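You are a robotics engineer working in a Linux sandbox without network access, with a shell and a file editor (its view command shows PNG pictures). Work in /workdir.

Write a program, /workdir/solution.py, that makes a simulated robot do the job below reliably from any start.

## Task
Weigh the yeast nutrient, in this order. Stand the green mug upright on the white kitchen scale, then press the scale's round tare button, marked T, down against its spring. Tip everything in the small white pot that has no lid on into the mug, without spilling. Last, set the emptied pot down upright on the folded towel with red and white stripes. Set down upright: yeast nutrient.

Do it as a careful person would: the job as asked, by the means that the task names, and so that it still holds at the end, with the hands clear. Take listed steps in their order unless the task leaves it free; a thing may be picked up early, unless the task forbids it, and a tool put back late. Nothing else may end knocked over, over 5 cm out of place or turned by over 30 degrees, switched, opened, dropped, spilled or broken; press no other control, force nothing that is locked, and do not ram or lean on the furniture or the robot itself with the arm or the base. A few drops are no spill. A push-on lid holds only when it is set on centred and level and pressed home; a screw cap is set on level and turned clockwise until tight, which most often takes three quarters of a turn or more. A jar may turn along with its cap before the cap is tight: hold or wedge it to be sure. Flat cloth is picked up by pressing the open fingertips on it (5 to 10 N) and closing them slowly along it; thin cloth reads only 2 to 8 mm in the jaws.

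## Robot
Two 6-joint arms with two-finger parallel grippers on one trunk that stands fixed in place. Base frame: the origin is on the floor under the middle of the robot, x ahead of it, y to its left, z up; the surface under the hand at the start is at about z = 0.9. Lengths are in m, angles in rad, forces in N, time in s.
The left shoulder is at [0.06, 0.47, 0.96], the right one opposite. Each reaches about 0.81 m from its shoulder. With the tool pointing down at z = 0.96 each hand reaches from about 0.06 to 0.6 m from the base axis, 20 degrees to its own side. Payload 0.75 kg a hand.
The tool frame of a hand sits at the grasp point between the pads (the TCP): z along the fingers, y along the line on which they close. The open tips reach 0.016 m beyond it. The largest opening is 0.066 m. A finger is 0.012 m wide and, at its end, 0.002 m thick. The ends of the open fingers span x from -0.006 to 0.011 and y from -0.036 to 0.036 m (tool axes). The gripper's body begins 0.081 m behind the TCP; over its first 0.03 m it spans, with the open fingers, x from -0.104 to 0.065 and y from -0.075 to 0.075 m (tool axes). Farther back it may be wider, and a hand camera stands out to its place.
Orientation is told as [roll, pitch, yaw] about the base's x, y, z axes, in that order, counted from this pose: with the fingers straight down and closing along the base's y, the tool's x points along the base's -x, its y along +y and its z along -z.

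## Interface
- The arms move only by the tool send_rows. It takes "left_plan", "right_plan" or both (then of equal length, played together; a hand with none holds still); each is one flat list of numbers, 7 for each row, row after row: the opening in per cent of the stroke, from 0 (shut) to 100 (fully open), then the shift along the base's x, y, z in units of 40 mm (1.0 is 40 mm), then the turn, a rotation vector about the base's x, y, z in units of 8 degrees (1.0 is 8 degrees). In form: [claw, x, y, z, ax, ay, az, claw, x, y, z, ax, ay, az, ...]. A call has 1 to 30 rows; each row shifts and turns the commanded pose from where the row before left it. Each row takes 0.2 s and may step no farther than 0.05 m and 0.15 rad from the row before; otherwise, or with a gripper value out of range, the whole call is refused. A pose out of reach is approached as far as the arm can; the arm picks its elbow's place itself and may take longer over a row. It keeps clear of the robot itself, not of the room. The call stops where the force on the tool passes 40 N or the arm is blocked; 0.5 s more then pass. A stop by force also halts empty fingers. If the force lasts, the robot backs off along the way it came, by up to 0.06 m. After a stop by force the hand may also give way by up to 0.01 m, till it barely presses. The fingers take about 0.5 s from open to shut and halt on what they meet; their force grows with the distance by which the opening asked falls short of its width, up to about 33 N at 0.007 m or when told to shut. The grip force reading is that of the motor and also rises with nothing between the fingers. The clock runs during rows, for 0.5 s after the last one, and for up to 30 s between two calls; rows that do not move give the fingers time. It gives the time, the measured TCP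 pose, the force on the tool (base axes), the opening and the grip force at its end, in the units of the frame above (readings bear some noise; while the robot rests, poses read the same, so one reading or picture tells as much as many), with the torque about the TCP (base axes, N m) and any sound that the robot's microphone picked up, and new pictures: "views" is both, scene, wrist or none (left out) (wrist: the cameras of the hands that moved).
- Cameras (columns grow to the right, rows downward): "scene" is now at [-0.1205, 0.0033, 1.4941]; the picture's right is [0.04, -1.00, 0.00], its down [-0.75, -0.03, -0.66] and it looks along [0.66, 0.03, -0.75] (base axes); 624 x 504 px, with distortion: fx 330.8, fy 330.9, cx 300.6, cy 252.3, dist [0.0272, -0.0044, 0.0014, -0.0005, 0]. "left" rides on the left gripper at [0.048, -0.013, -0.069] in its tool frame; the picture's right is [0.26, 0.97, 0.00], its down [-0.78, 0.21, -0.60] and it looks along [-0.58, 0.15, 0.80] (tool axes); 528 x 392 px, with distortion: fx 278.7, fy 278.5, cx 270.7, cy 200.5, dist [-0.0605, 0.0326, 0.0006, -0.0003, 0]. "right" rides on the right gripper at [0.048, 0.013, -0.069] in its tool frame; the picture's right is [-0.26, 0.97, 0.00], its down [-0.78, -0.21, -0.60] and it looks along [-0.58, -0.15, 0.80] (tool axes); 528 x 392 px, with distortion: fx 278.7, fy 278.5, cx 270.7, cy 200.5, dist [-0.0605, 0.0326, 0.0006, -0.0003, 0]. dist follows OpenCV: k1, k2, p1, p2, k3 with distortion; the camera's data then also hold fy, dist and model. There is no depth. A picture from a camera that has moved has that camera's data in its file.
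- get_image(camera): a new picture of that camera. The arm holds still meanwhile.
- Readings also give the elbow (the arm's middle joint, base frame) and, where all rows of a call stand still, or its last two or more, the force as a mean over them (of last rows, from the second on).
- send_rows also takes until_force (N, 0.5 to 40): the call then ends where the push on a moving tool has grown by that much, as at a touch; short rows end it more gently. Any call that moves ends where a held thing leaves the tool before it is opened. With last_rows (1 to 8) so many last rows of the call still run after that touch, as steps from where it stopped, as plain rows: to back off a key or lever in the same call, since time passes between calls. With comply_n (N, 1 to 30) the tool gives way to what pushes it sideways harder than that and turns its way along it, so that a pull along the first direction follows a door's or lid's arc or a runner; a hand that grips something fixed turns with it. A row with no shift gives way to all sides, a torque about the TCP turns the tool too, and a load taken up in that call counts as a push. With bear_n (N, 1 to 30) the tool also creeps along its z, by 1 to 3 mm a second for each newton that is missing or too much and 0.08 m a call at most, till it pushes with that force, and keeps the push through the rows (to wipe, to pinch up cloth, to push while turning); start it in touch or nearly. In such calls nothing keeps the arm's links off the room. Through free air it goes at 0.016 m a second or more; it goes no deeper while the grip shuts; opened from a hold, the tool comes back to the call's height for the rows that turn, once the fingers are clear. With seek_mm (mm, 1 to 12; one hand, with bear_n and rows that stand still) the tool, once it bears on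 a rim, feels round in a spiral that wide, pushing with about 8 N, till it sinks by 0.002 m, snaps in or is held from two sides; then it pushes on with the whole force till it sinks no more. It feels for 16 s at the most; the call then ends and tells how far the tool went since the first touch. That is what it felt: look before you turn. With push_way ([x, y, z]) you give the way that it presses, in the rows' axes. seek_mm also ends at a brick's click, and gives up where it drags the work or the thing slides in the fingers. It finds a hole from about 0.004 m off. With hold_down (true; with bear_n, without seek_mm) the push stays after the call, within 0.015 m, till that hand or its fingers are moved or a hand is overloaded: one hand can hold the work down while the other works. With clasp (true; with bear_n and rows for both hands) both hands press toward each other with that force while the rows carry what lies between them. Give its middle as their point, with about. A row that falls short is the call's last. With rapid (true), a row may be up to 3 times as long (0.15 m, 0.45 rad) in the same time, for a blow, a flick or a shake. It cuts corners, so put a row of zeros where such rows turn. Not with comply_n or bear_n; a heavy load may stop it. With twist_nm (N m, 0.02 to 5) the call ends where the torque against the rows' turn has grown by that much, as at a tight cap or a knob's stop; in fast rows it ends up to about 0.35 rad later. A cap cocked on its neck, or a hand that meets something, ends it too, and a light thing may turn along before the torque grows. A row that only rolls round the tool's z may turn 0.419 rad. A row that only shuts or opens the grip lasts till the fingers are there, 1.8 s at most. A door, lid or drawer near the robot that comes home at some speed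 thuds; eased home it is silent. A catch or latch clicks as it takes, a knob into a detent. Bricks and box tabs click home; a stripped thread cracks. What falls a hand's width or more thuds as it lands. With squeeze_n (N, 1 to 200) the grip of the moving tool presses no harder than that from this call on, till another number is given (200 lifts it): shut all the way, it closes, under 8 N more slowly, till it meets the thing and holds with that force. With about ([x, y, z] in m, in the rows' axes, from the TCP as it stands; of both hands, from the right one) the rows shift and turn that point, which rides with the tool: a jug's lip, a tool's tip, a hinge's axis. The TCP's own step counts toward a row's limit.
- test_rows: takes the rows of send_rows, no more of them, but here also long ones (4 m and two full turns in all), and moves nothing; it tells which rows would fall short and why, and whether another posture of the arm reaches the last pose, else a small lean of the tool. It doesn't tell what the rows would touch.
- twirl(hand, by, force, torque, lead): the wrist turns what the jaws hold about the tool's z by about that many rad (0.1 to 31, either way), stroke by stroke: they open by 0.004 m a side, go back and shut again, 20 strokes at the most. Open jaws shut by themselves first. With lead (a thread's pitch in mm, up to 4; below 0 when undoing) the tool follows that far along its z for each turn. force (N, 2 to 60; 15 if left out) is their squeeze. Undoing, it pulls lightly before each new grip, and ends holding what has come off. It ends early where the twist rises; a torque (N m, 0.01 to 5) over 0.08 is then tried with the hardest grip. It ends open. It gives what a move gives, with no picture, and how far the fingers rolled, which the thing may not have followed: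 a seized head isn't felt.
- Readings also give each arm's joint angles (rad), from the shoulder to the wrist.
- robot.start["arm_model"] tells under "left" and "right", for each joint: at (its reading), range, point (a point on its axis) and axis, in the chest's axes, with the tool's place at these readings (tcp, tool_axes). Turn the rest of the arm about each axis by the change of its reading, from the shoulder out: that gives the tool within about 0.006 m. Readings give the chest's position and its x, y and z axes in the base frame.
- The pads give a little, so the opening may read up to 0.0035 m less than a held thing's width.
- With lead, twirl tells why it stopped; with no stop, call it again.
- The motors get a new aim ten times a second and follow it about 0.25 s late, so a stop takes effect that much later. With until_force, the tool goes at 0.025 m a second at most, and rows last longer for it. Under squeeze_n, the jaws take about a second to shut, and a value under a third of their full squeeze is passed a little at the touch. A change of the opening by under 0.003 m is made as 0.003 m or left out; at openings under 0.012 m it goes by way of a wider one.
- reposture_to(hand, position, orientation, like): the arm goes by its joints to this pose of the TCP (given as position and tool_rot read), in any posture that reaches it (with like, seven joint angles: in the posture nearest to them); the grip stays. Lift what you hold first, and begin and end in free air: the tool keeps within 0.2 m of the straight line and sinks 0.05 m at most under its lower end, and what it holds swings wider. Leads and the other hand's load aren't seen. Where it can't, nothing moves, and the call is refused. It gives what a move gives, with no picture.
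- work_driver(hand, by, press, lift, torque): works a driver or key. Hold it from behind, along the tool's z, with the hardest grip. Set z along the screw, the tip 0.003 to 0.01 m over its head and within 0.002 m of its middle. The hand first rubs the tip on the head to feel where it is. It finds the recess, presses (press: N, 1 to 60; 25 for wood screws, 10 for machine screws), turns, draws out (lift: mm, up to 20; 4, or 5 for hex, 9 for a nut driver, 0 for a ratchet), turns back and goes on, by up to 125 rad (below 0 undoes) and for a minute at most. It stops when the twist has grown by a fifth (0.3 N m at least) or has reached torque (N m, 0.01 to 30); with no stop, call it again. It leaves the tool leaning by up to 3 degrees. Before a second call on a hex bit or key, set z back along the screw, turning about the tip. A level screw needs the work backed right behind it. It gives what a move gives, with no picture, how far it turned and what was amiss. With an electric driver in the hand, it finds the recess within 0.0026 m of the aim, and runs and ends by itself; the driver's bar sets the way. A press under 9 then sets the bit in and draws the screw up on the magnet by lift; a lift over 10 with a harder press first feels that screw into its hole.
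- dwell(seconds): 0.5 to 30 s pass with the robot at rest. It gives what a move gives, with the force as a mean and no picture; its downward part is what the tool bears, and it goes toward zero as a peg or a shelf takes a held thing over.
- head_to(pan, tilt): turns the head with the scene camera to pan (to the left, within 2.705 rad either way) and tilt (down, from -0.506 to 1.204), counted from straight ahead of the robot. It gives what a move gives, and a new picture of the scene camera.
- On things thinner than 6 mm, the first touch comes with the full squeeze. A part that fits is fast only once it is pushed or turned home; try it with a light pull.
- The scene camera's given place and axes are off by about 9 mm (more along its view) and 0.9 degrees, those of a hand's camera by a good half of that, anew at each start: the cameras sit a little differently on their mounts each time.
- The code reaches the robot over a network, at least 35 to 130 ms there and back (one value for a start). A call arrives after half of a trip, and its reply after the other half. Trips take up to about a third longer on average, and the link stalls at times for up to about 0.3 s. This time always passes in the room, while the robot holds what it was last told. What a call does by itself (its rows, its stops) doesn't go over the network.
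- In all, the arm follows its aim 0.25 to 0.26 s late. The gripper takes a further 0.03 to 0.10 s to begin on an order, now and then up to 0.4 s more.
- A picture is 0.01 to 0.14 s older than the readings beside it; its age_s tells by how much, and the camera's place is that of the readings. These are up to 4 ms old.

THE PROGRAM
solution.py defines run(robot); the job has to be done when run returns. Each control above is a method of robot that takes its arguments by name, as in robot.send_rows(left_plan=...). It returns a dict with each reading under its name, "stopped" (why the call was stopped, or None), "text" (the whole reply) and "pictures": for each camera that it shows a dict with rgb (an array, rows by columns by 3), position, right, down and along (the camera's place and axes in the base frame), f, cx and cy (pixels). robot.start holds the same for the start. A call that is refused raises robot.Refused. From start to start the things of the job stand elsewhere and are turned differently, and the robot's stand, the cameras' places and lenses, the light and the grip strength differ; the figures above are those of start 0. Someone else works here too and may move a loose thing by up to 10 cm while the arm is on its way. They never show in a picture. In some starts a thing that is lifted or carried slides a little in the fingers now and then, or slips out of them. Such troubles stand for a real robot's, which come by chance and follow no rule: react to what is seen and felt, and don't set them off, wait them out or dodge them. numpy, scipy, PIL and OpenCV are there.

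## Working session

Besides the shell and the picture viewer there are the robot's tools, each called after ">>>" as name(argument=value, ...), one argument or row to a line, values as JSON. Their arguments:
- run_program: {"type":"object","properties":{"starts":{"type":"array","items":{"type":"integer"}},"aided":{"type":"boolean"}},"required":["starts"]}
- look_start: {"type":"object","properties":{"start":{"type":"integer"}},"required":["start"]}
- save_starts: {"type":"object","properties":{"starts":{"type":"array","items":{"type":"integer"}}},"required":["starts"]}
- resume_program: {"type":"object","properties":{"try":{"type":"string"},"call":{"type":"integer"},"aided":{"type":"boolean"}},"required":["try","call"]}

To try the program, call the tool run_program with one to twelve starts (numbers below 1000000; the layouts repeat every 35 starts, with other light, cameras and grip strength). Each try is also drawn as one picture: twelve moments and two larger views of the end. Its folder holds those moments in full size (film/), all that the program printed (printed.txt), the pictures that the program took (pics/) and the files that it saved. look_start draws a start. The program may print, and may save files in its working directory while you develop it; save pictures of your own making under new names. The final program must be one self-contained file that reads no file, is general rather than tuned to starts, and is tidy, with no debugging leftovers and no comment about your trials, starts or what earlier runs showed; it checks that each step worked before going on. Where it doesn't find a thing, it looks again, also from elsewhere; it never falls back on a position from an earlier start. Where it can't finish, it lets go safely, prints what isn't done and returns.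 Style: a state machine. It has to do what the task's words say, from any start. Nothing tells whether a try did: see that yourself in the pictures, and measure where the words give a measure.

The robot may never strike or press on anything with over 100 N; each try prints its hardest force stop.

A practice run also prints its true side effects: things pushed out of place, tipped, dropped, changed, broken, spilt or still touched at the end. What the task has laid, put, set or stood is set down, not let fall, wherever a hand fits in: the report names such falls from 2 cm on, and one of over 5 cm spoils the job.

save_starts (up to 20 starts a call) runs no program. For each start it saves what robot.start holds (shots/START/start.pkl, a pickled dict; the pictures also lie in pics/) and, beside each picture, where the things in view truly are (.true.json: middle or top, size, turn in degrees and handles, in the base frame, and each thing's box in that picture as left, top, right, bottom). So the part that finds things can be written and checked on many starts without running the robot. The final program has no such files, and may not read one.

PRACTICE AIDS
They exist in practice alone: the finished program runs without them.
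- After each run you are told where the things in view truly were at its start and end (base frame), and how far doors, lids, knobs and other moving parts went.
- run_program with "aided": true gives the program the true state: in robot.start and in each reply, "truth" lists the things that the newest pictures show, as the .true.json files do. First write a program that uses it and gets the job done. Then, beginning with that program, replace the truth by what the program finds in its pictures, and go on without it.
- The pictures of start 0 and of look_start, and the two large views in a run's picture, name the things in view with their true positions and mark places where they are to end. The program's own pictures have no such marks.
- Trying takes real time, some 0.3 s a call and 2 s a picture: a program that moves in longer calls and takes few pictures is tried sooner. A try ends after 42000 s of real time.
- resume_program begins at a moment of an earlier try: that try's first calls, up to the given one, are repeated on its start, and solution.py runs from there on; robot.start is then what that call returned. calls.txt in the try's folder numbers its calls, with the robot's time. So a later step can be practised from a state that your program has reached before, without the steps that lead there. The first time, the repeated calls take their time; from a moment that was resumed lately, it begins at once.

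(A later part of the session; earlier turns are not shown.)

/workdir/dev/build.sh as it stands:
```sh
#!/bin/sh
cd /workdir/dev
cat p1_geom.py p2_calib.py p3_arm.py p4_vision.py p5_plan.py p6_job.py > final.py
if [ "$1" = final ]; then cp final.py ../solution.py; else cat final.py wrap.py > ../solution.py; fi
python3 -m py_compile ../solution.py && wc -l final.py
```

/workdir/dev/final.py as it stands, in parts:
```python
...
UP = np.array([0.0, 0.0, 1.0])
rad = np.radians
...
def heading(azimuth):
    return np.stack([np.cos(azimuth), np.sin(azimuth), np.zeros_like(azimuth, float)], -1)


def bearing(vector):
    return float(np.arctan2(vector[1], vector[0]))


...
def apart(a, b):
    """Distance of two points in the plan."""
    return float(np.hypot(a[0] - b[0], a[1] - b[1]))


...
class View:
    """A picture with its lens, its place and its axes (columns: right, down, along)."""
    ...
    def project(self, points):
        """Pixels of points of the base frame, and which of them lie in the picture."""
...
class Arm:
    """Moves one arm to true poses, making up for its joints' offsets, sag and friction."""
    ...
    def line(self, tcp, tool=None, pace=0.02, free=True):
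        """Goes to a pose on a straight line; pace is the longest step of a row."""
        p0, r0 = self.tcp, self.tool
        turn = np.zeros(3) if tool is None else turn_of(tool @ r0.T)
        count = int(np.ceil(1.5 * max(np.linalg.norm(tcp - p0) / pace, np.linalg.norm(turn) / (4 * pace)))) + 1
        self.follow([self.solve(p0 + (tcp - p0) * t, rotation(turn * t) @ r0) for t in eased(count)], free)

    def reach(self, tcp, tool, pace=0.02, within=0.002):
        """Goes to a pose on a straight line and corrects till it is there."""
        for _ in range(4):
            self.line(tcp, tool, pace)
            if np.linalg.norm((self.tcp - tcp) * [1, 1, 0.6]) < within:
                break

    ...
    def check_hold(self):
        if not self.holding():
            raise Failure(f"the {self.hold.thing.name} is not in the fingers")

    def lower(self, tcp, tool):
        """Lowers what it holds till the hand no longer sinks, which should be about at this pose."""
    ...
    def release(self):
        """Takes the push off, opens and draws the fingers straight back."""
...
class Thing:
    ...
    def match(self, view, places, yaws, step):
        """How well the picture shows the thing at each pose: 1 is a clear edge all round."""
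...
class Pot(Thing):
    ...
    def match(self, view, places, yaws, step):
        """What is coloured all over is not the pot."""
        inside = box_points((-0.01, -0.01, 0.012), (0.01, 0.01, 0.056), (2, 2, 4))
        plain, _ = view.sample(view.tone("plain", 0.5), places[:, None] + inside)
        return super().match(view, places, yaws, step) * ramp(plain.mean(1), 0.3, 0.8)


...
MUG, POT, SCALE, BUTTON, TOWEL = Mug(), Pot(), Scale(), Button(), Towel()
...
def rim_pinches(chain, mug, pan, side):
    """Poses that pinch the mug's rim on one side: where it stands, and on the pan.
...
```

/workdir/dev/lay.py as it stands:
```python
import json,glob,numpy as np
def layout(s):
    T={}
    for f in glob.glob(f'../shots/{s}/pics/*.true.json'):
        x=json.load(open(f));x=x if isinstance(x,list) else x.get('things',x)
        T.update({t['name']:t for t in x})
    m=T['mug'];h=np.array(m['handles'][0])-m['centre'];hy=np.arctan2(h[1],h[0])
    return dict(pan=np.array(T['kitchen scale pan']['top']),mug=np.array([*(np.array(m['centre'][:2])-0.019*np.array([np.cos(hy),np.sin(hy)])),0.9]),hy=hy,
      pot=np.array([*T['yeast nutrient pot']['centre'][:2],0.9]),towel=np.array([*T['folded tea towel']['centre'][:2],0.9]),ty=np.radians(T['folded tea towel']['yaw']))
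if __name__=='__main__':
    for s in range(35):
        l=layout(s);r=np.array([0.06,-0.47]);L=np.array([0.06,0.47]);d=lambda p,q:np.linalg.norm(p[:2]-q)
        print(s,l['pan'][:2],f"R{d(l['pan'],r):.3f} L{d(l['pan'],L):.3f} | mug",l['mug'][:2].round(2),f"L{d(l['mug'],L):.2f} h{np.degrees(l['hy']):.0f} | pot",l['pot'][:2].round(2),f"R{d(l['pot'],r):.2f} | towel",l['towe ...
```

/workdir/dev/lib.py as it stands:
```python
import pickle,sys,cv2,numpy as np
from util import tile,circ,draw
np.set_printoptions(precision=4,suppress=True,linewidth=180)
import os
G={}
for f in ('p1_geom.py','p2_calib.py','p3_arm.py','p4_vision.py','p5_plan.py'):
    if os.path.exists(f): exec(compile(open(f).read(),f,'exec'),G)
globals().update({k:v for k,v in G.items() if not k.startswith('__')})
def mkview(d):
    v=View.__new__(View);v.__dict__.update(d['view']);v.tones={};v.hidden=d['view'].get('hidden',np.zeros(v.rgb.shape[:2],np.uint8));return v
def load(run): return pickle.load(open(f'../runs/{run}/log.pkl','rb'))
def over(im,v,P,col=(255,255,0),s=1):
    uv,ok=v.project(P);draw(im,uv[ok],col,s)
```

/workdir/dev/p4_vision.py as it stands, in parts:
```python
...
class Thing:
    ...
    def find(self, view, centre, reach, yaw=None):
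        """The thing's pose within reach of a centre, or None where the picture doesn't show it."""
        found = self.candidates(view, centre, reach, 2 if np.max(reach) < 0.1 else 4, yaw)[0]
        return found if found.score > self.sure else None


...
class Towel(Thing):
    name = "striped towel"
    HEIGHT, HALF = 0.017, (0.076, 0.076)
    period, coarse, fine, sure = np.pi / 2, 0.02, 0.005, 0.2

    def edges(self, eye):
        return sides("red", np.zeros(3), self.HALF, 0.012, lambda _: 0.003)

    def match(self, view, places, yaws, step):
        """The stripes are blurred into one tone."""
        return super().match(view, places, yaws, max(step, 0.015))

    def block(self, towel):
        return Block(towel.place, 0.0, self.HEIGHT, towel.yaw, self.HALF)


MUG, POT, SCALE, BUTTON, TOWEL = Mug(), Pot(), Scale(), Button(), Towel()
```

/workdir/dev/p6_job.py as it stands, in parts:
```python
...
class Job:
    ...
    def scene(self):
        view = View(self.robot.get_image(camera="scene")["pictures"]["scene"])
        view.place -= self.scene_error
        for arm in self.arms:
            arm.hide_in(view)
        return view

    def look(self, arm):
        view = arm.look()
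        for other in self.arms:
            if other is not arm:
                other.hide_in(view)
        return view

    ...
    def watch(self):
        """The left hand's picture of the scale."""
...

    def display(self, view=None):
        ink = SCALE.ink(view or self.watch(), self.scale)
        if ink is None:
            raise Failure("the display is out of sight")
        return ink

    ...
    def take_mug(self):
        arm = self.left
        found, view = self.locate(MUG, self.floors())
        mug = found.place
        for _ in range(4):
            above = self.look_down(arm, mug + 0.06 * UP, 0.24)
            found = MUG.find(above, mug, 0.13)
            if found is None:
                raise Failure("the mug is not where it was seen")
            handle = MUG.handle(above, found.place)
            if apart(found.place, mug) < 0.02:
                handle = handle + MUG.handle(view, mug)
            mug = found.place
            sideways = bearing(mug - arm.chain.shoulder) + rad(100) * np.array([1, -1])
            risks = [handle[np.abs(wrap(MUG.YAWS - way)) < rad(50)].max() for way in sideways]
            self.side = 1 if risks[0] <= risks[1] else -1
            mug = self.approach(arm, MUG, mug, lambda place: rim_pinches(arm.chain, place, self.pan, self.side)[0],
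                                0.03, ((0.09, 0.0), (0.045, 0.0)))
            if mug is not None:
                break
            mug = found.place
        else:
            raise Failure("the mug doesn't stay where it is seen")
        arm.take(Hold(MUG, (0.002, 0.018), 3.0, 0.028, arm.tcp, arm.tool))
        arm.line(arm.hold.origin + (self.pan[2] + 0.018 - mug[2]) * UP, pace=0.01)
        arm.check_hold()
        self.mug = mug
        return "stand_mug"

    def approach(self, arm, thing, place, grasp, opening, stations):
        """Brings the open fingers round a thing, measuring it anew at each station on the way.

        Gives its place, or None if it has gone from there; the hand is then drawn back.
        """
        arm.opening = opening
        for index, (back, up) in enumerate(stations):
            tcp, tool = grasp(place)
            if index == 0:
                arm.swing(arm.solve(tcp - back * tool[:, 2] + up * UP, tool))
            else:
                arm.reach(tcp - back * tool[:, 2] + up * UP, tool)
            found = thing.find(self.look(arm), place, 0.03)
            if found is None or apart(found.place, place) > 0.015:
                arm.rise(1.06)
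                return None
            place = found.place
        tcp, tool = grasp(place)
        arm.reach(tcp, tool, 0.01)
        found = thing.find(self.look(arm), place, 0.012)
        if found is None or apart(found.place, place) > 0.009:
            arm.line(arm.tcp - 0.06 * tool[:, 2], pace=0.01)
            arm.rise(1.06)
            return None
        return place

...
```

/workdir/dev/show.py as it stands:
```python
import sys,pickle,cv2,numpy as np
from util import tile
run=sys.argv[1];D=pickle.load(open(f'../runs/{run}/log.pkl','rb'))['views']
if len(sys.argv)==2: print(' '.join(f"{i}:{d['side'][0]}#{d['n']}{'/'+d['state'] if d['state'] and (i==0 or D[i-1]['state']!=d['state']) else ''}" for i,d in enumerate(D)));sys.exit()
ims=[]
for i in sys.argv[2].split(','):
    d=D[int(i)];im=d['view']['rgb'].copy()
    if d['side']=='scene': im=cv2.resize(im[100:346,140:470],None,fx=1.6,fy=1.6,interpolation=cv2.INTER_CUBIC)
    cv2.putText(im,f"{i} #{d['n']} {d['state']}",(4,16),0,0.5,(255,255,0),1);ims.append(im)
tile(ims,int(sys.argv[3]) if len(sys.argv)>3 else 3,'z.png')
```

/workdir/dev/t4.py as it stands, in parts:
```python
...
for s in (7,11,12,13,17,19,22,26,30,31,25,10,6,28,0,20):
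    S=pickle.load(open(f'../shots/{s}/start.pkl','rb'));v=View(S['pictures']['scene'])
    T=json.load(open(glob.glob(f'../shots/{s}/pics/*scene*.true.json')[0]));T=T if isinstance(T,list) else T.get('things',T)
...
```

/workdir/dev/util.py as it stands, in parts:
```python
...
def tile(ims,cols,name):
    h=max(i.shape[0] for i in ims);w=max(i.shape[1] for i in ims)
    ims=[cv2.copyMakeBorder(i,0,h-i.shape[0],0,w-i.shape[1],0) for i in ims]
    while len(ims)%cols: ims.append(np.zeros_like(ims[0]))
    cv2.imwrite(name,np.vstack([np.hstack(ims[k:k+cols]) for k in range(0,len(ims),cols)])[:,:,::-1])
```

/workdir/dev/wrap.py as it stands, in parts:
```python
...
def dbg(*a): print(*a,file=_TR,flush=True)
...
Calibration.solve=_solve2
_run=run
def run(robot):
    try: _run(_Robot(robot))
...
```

View /workdir/runs/011_start12/film.png

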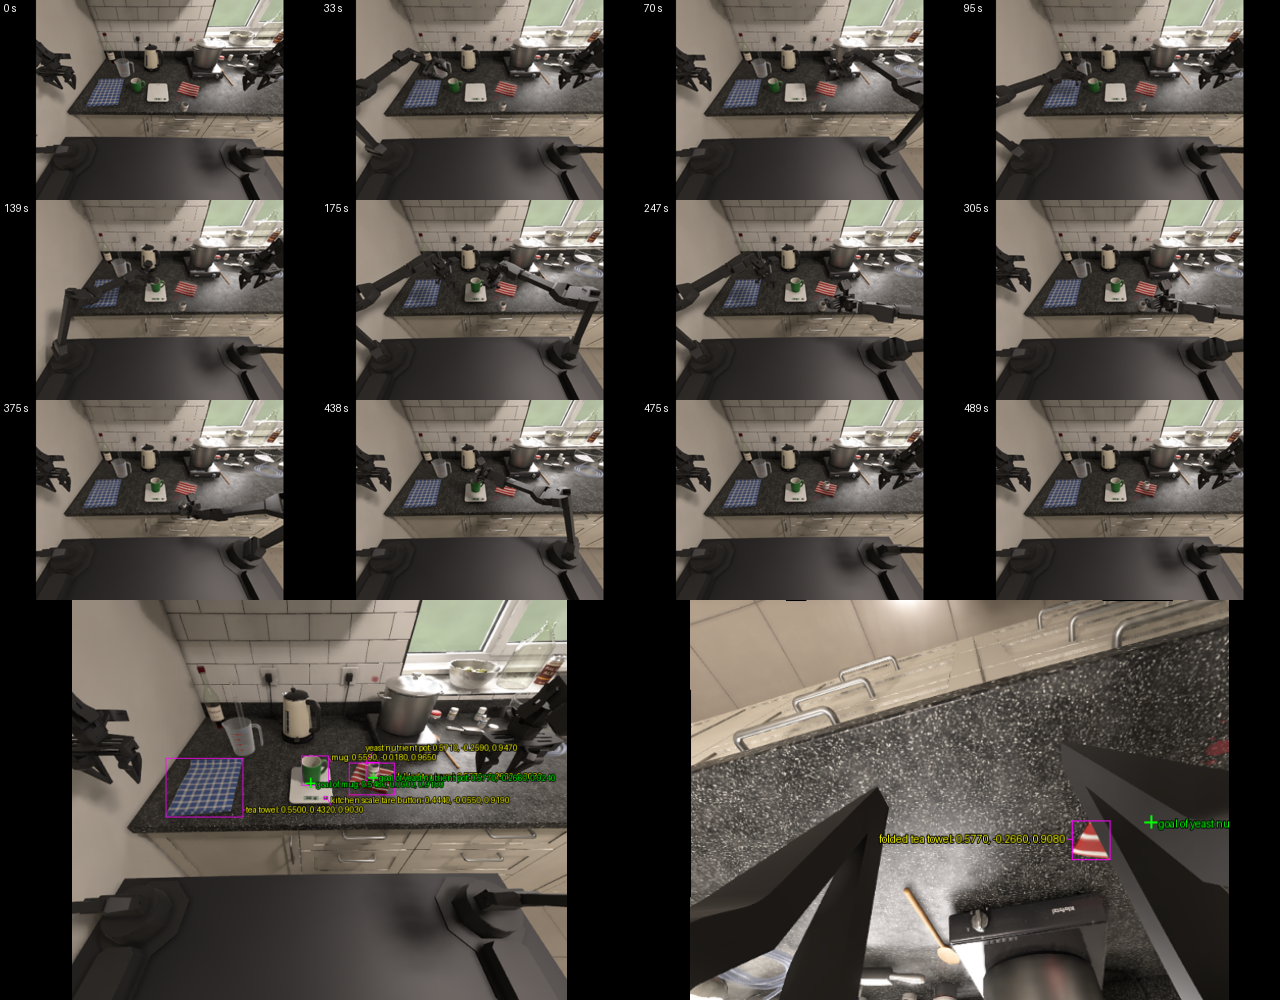

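```bash
cd /workdir/dev; python3 show.py 011_start12 16,17,21,31,32,33,72,73,80 3; grep -E "^  #(3[5-9]|4[0-9]|5[0-9]|6[0-2]) " ../runs/011_start12/trace.txt | cut -c1-200
```

```text
  #36 t=97.7 l line [0.5617 0.2202 1.0198] err [-0.4  0.1 -0.5] rot 0.3 F [-12.5, 6.4, -1.4] w 0.0301 q [ 0.51  0.24  1.61 -0.27  0.52  0.38]
  #38 t=101.3 l line [0.5915 0.2094 0.9888] err [ 0.9 -0.9 -0.3] rot 0.2 F [-12.6, 7.0, 0.3] w 0.0301 q [ 0.5   0.37  1.51 -0.28  0.48  0.38]
  #40 t=105.3 l line [0.5515 0.223  1.03  ] err [-0.5 -0.4  1.2] rot 0.0 F [13.7, -7.8, -0.2] w 0.0301 q [ 0.52  0.19  1.63 -0.27  0.55  0.39]
  #41 t=107.2 l line [0.551  0.2226 1.06  ] err [ 0.4 -0.6  1.7] rot 0.0 F [0.9, -0.7, -8.0] w 0.0301 q [ 0.52  0.18  1.55 -0.24  0.64  0.35]
  #46 t=117.1 l line [0.5612 0.2212 1.0198] err [ 0.7 -0.6 -1. ] rot 0.5 F [-12.3, 6.8, -0.9] w 0.0301 q [ 0.51  0.24  1.6  -0.26  0.52  0.39]
  #48 t=120.7 l line [0.592  0.2099 0.9888] err [ 0.7 -0.4 -1.2] rot 0.3 F [-13.5, 7.1, -0.1] w 0.0301 q [ 0.5   0.37  1.51 -0.29  0.49  0.39]
  #51 t=126.3 l line [0.5927 0.2095 1.0236] err [ 0.4  0.3 -0. ] rot 0.0 F [1.8, 0.2, -11.8] w 0.0063 q [ 0.5   0.34  1.43 -0.23  0.6   0.33]
  #52 t=130.4 l line [0.5665 0.0297 1.0248] err [-0.8 -0.9 -3.8] rot 0.4 F [-18.3, 19.2, -9.8] w 0.0063 q [ 0.76  0.65  0.93 -0.2   0.78  0.28]
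  #53 t=131.8 l line [0.5665 0.0297 1.0218] err [ 0.2 -0.   0.5] rot 0.3 F [14.4, -14.3, -2.8] w 0.0063 q [ 0.76  0.65  0.93 -0.18  0.78  0.28]
  #54 t=133.5 l line [0.5665 0.0297 1.0158] err [-0.1 -0.1  0.8] rot 0.4 F [22.5, -20.9, 0.9] w 0.0063 q [ 0.76  0.64  0.96 -0.2   0.75  0.29]
  #55 t=135.2 l line [0.5665 0.0297 1.0118] err [ 1.1 -0.5  0.1] rot 0.4 F [7.1, -7.2, 6.6] w 0.0063 q [ 0.76  0.65  0.97 -0.21  0.74  0.3 ]
  #56 t=136.8 l line [0.5665 0.0297 1.0078] err [-0.  -0.5  4.4] rot 0.7 F [22.3, -20.0, 0.9] w 0.0063 q [ 0.76  0.64  0.98 -0.21  0.73  0.3 ]
  #57 t=138.7 l line [0.5665 0.0297 1.0038] err [ 1.5 -0.6  7.1] rot 1.4 F [-0.9, 0.1, 5.3] w 0.0063 q [ 0.76  0.64  1.   -0.2   0.7   0.3 ]
  #60 t=145.1 l line [0.5298 0.0576 1.054 ] err [-0.3 -1.5  2.8] rot 0.0 F [15.3, -15.6, 1.7] w 0.0283 q [ 0.77  0.43  1.2  -0.22  0.7   0.33]
  #61 t=146.8 l line [0.5295 0.0561 1.08  ] err [-0.5  0.   3.4] rot 0.0 F [0.1, -0.1, -7.4] w 0.0283 q [ 0.77  0.42  1.13 -0.2   0.77  0.31]
```

View /workdir/dev/z.png

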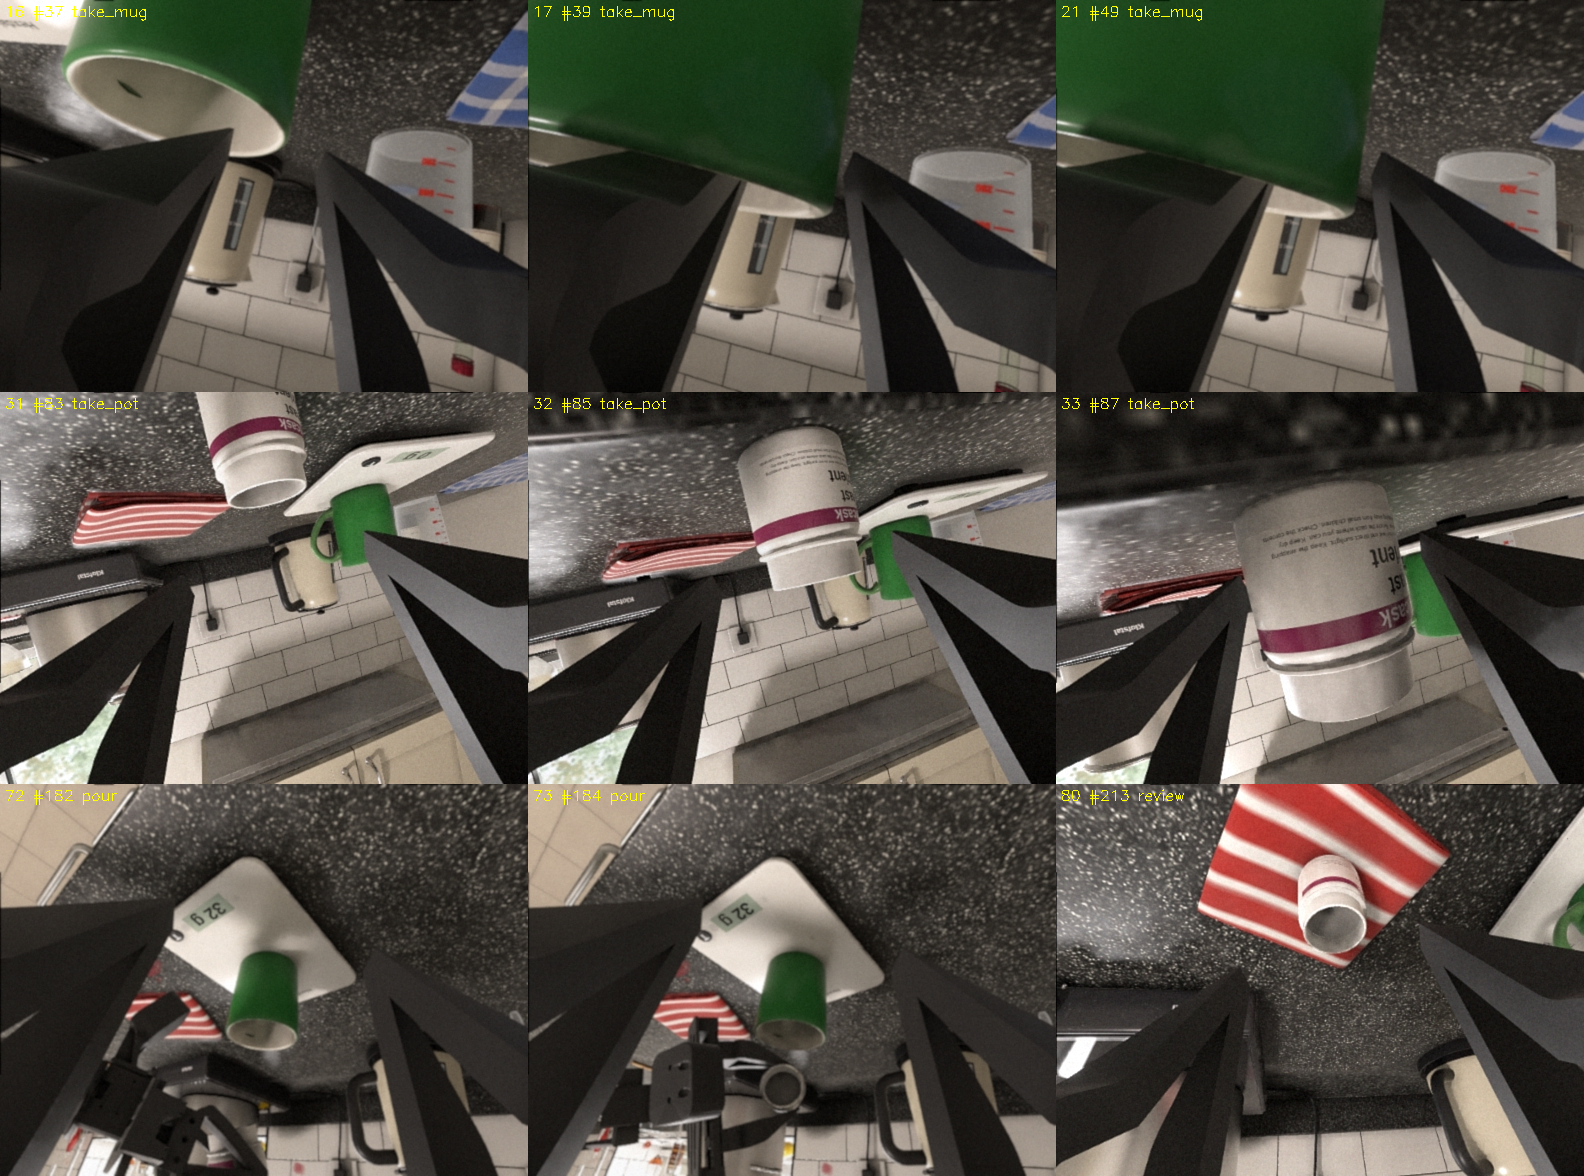

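```bash
cd /workdir/dev; cat > t10.py <<'E'
from lib import *
for run,th,idx,place in (('011_start12',MUG,(17,21),[0.576,0.1795,0.9]),('011_start0',MUG,(17,),[0.5125,0.174,0.9]),('011_start12',POT,(33,43,69),[0.362,-0.19,0.9]),('011_start0',POT,(29,34),[0.2945,-0.18,0.9])):
    D=load(run)['views']
    for i in idx:
        v=mkview(D[i]);az=bearing(D[i]['tool'][:,2]);a,l=heading(az),heading(az+np.pi/2)
        for step in (0.003,0.006):
            f=lambda d:th.match(v,(np.array(place)+d)[None],np.zeros(1),step)[0]
            print(run,th.name[:5],i,step,'along',np.round([f(a*k) for k in (-0.04,-0.02,-0.01,0,0.01,0.02,0.04)],2),'side',np.round([f(l*k) for k in (-0.04,-0.02,-0.01,-0.004,0.004,0.01,0.02,0.04)],2))
D=load('011_start12')['views'];E=load('011_start0')['views'];ims=[]
for d,p in ((D[32],[0.362,-0.19,0.9]),(D[33],[0.362,-0.19,0.9]),(E[29],[0.2945,-0.18,0.9])):
    v=mkview(d);im=v.rgb.copy()
    for r,z in((0.024,0.001),(0.024,0.037),(0.024,0.042),(0.0202,0.06)):
        over(im,v,np.array(p)+r*heading(rad(np.arange(0,360,8)))+z*UP)
    im[v.hidden>0]=im[v.hidden>0]//2+np.array([0,0,60],np.uint8)
    ims.append(im)
tile(ims,3,'z.png')
E
python3 t10.py
```

```text
011_start12 green 17 0.003 along [ 0.   -0.02  0.22  0.45  0.51  0.07  0.02] side [0.   0.   0.13 0.29 0.16 0.1  0.1  0.1 ]
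011_start12 green 17 0.006 along [0.   0.18 0.33 0.41 0.51 0.58 0.06] side [0.   0.   0.21 0.53 0.39 0.1  0.1  0.1 ]
011_start12 green 21 0.003 along [ 0.   -0.06  0.16  0.45  0.57  0.08  0.03] side [0.   0.   0.11 0.36 0.16 0.1  0.1  0.1 ]
011_start12 green 21 0.006 along [0.   0.18 0.3  0.41 0.54 0.64 0.06] side [0.   0.   0.2  0.59 0.37 0.1  0.09 0.1 ]
011_start0 green 17 0.003 along [ 0.   -0.04  0.28  0.8   0.42  0.   -0.04] side [ 0.    0.   -0.02  0.11  0.24  0.04 -0.04  0.  ]
011_start0 green 17 0.006 along [ 0.    0.13  0.39  0.59  0.7   0.4  -0.03] side [ 0.    0.   -0.05  0.6   0.48  0.05 -0.01  0.05]
011_start12 open  33 0.003 along [0.15 0.24 0.26 0.39 0.35 0.13 0.21] side [0.19 0.29 0.33 0.49 0.46 0.4  0.43 0.5 ]
011_start12 open  33 0.006 along [0.18 0.53 0.32 0.5  0.41 0.41 0.3 ] side [0.33 0.48 0.57 0.47 0.61 0.57 0.47 0.56]
011_start12 open  43 0.003 along [0.25 0.28 0.26 0.39 0.22 0.15 0.22] side [0.19 0.26 0.33 0.48 0.47 0.41 0.35 0.48]
011_start12 open  43 0.006 along [0.17 0.48 0.36 0.51 0.36 0.32 0.25] side [0.32 0.49 0.59 0.48 0.6  0.56 0.4  0.52]
011_start12 open  69 0.003 along [0.22 0.23 0.29 0.41 0.34 0.15 0.16] side [0.21 0.27 0.35 0.48 0.49 0.42 0.34 0.49]
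011_start12 open  69 0.006 along [0.15 0.51 0.36 0.52 0.42 0.4  0.27] side [0.32 0.49 0.58 0.46 0.61 0.55 0.38 0.58]
011_start0 open  29 0.003 along [0.14 0.1  0.26 0.48 0.24 0.02 0.22] side [0.16 0.33 0.39 0.48 0.42 0.37 0.31 0.42]
011_start0 open  29 0.006 along [0.03 0.08 0.4  0.52 0.35 0.15 0.27] side [0.25 0.56 0.63 0.45 0.6  0.51 0.39 0.49]
011_start0 open  34 0.003 along [0.16 0.13 0.17 0.44 0.23 0.05 0.19] side [0.15 0.3  0.37 0.5  0.4  0.29 0.29 0.37]
011_start0 open  34 0.006 along [0.06 0.05 0.35 0.43 0.33 0.14 0.22] side [0.24 0.54 0.61 0.48 0.51 0.51 0.38 0.42]
```

View /workdir/dev/z.png

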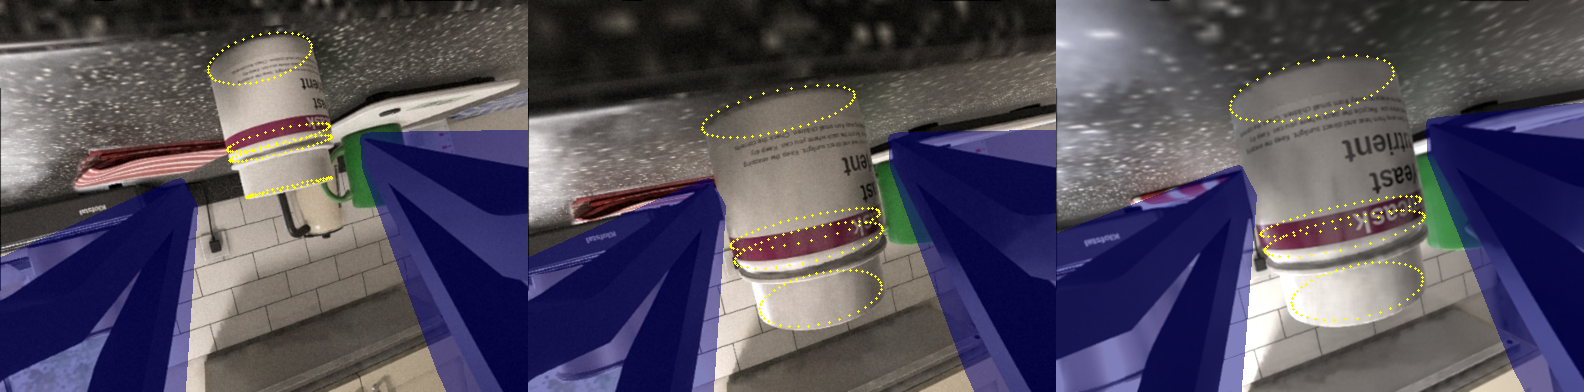

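```bash
cd /workdir/dev; cat > t11.py <<'E'
from lib import *
from lay import layout
ims=[]
for s in range(40):
    S=pickle.load(open(f'../shots/{s}/start.pkl','rb'));v=View(S['pictures']['scene']);l=layout(s)
    u=v.project(l['pot']+0.03*UP)[0].astype(int)
    im=cv2.resize(v.rgb[u[1]-22:u[1]+22,u[0]-22:u[0]+22],None,fx=3.5,fy=3.5,interpolation=cv2.INTER_CUBIC);cv2.putText(im,str(s),(2,14),0,0.5,(255,255,0),1);ims.append(im)
tile(ims,10,'z.png')
E
python3 t11.py
```

```text
(no output)
```

View /workdir/dev/z.png

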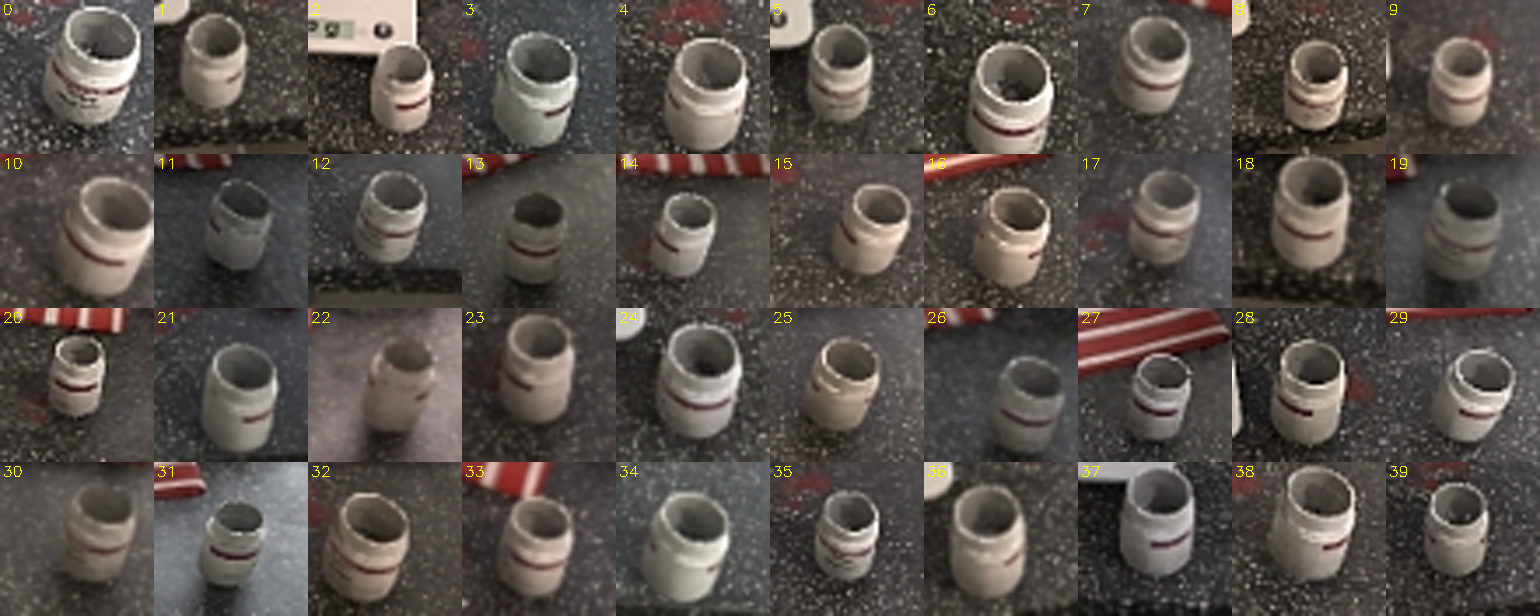

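```bash
cd /workdir/dev; cat > ed.py <<'E'
def sub(f,a,b):
    s=open(f).read();assert s.count(a)==1,(f,a,s.count(a));open(f,'w').write(s.replace(a,b))
E
python3 - <<'E'
from ed import sub
sub('p6_job.py','''        arm.reach(tcp, tool, 0.01)
        found = thing.find(self.look(arm), place, 0.012)
        if found is None or apart(found.place, place) > 0.009:
''','''        arm.reach(tcp, tool, 0.01)
        if np.linalg.norm(arm.tcp - tcp) > 0.006:
''')
sub('p6_job.py','''Gives its place, or None if it has gone from there; the hand is then drawn back.''','''Gives its place, or None if it has gone from there or is in the fingers' way; the hand is then drawn back.''')
sub('p4_vision.py','period, coarse, fine, sure = np.pi / 2, 0.02, 0.005, 0.2','period, coarse, fine, sure = np.pi / 2, 0.02, 0.005, 0.35')
sub('p6_job.py','''        arm = self.left
        tcp, tool = rim_pinches(arm.chain, self.mug, self.pan, self.side)[1]
        arm.line(tcp + 0.018 * UP, tool)
        arm.check_hold()
        arm.lower(tcp, tool)
        arm.release()
        view = self.watch()
''','''        arm = self.left
        for _ in range(3):
            tcp, tool = rim_pinches(arm.chain, self.mug, self.pan, self.side)[1]
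            arm.line(tcp + 0.018 * UP, tool)
            arm.check_hold()
            if not self.scale_moved(self.scene(), 0.02):
                break
        arm.lower(tcp, tool)
        arm.release()
        view = self.watch()
        self.scale_moved(view, 0.003)
''')
sub('p6_job.py','''    def display(self, view=None):''','''    def scale_moved(self, view, tolerance):
        """Whether a picture shows the scale elsewhere; if so, that is its place from now on."""
        found = SCALE.find(view, self.scale.place, 0.1, self.scale.yaw)
        moved = found is not None and apart(found.place, self.scale.place) > tolerance
        if moved:
            self.scale = found
        return moved

    def display(self, view=None):''')
# log the true in-hand place at each hold check
s=open('wrap.py').read()
s=s.replace("_run=run\n","""_check=Arm.check_hold
def _check2(self):
    t=[x for x in (self.robot.last.get('truth') or []) ]
    dbg(f'    hold {self.side[0]} #{self.robot.n} w {self.width} gf {self.robot.last[self.side+"_grip_force"]}')
    return _check(self)
Arm.check_hold=_check2
_run=run
""")
open('wrap.py','w').write(s)
E
./build.sh
```

```text
1238 final.py
```

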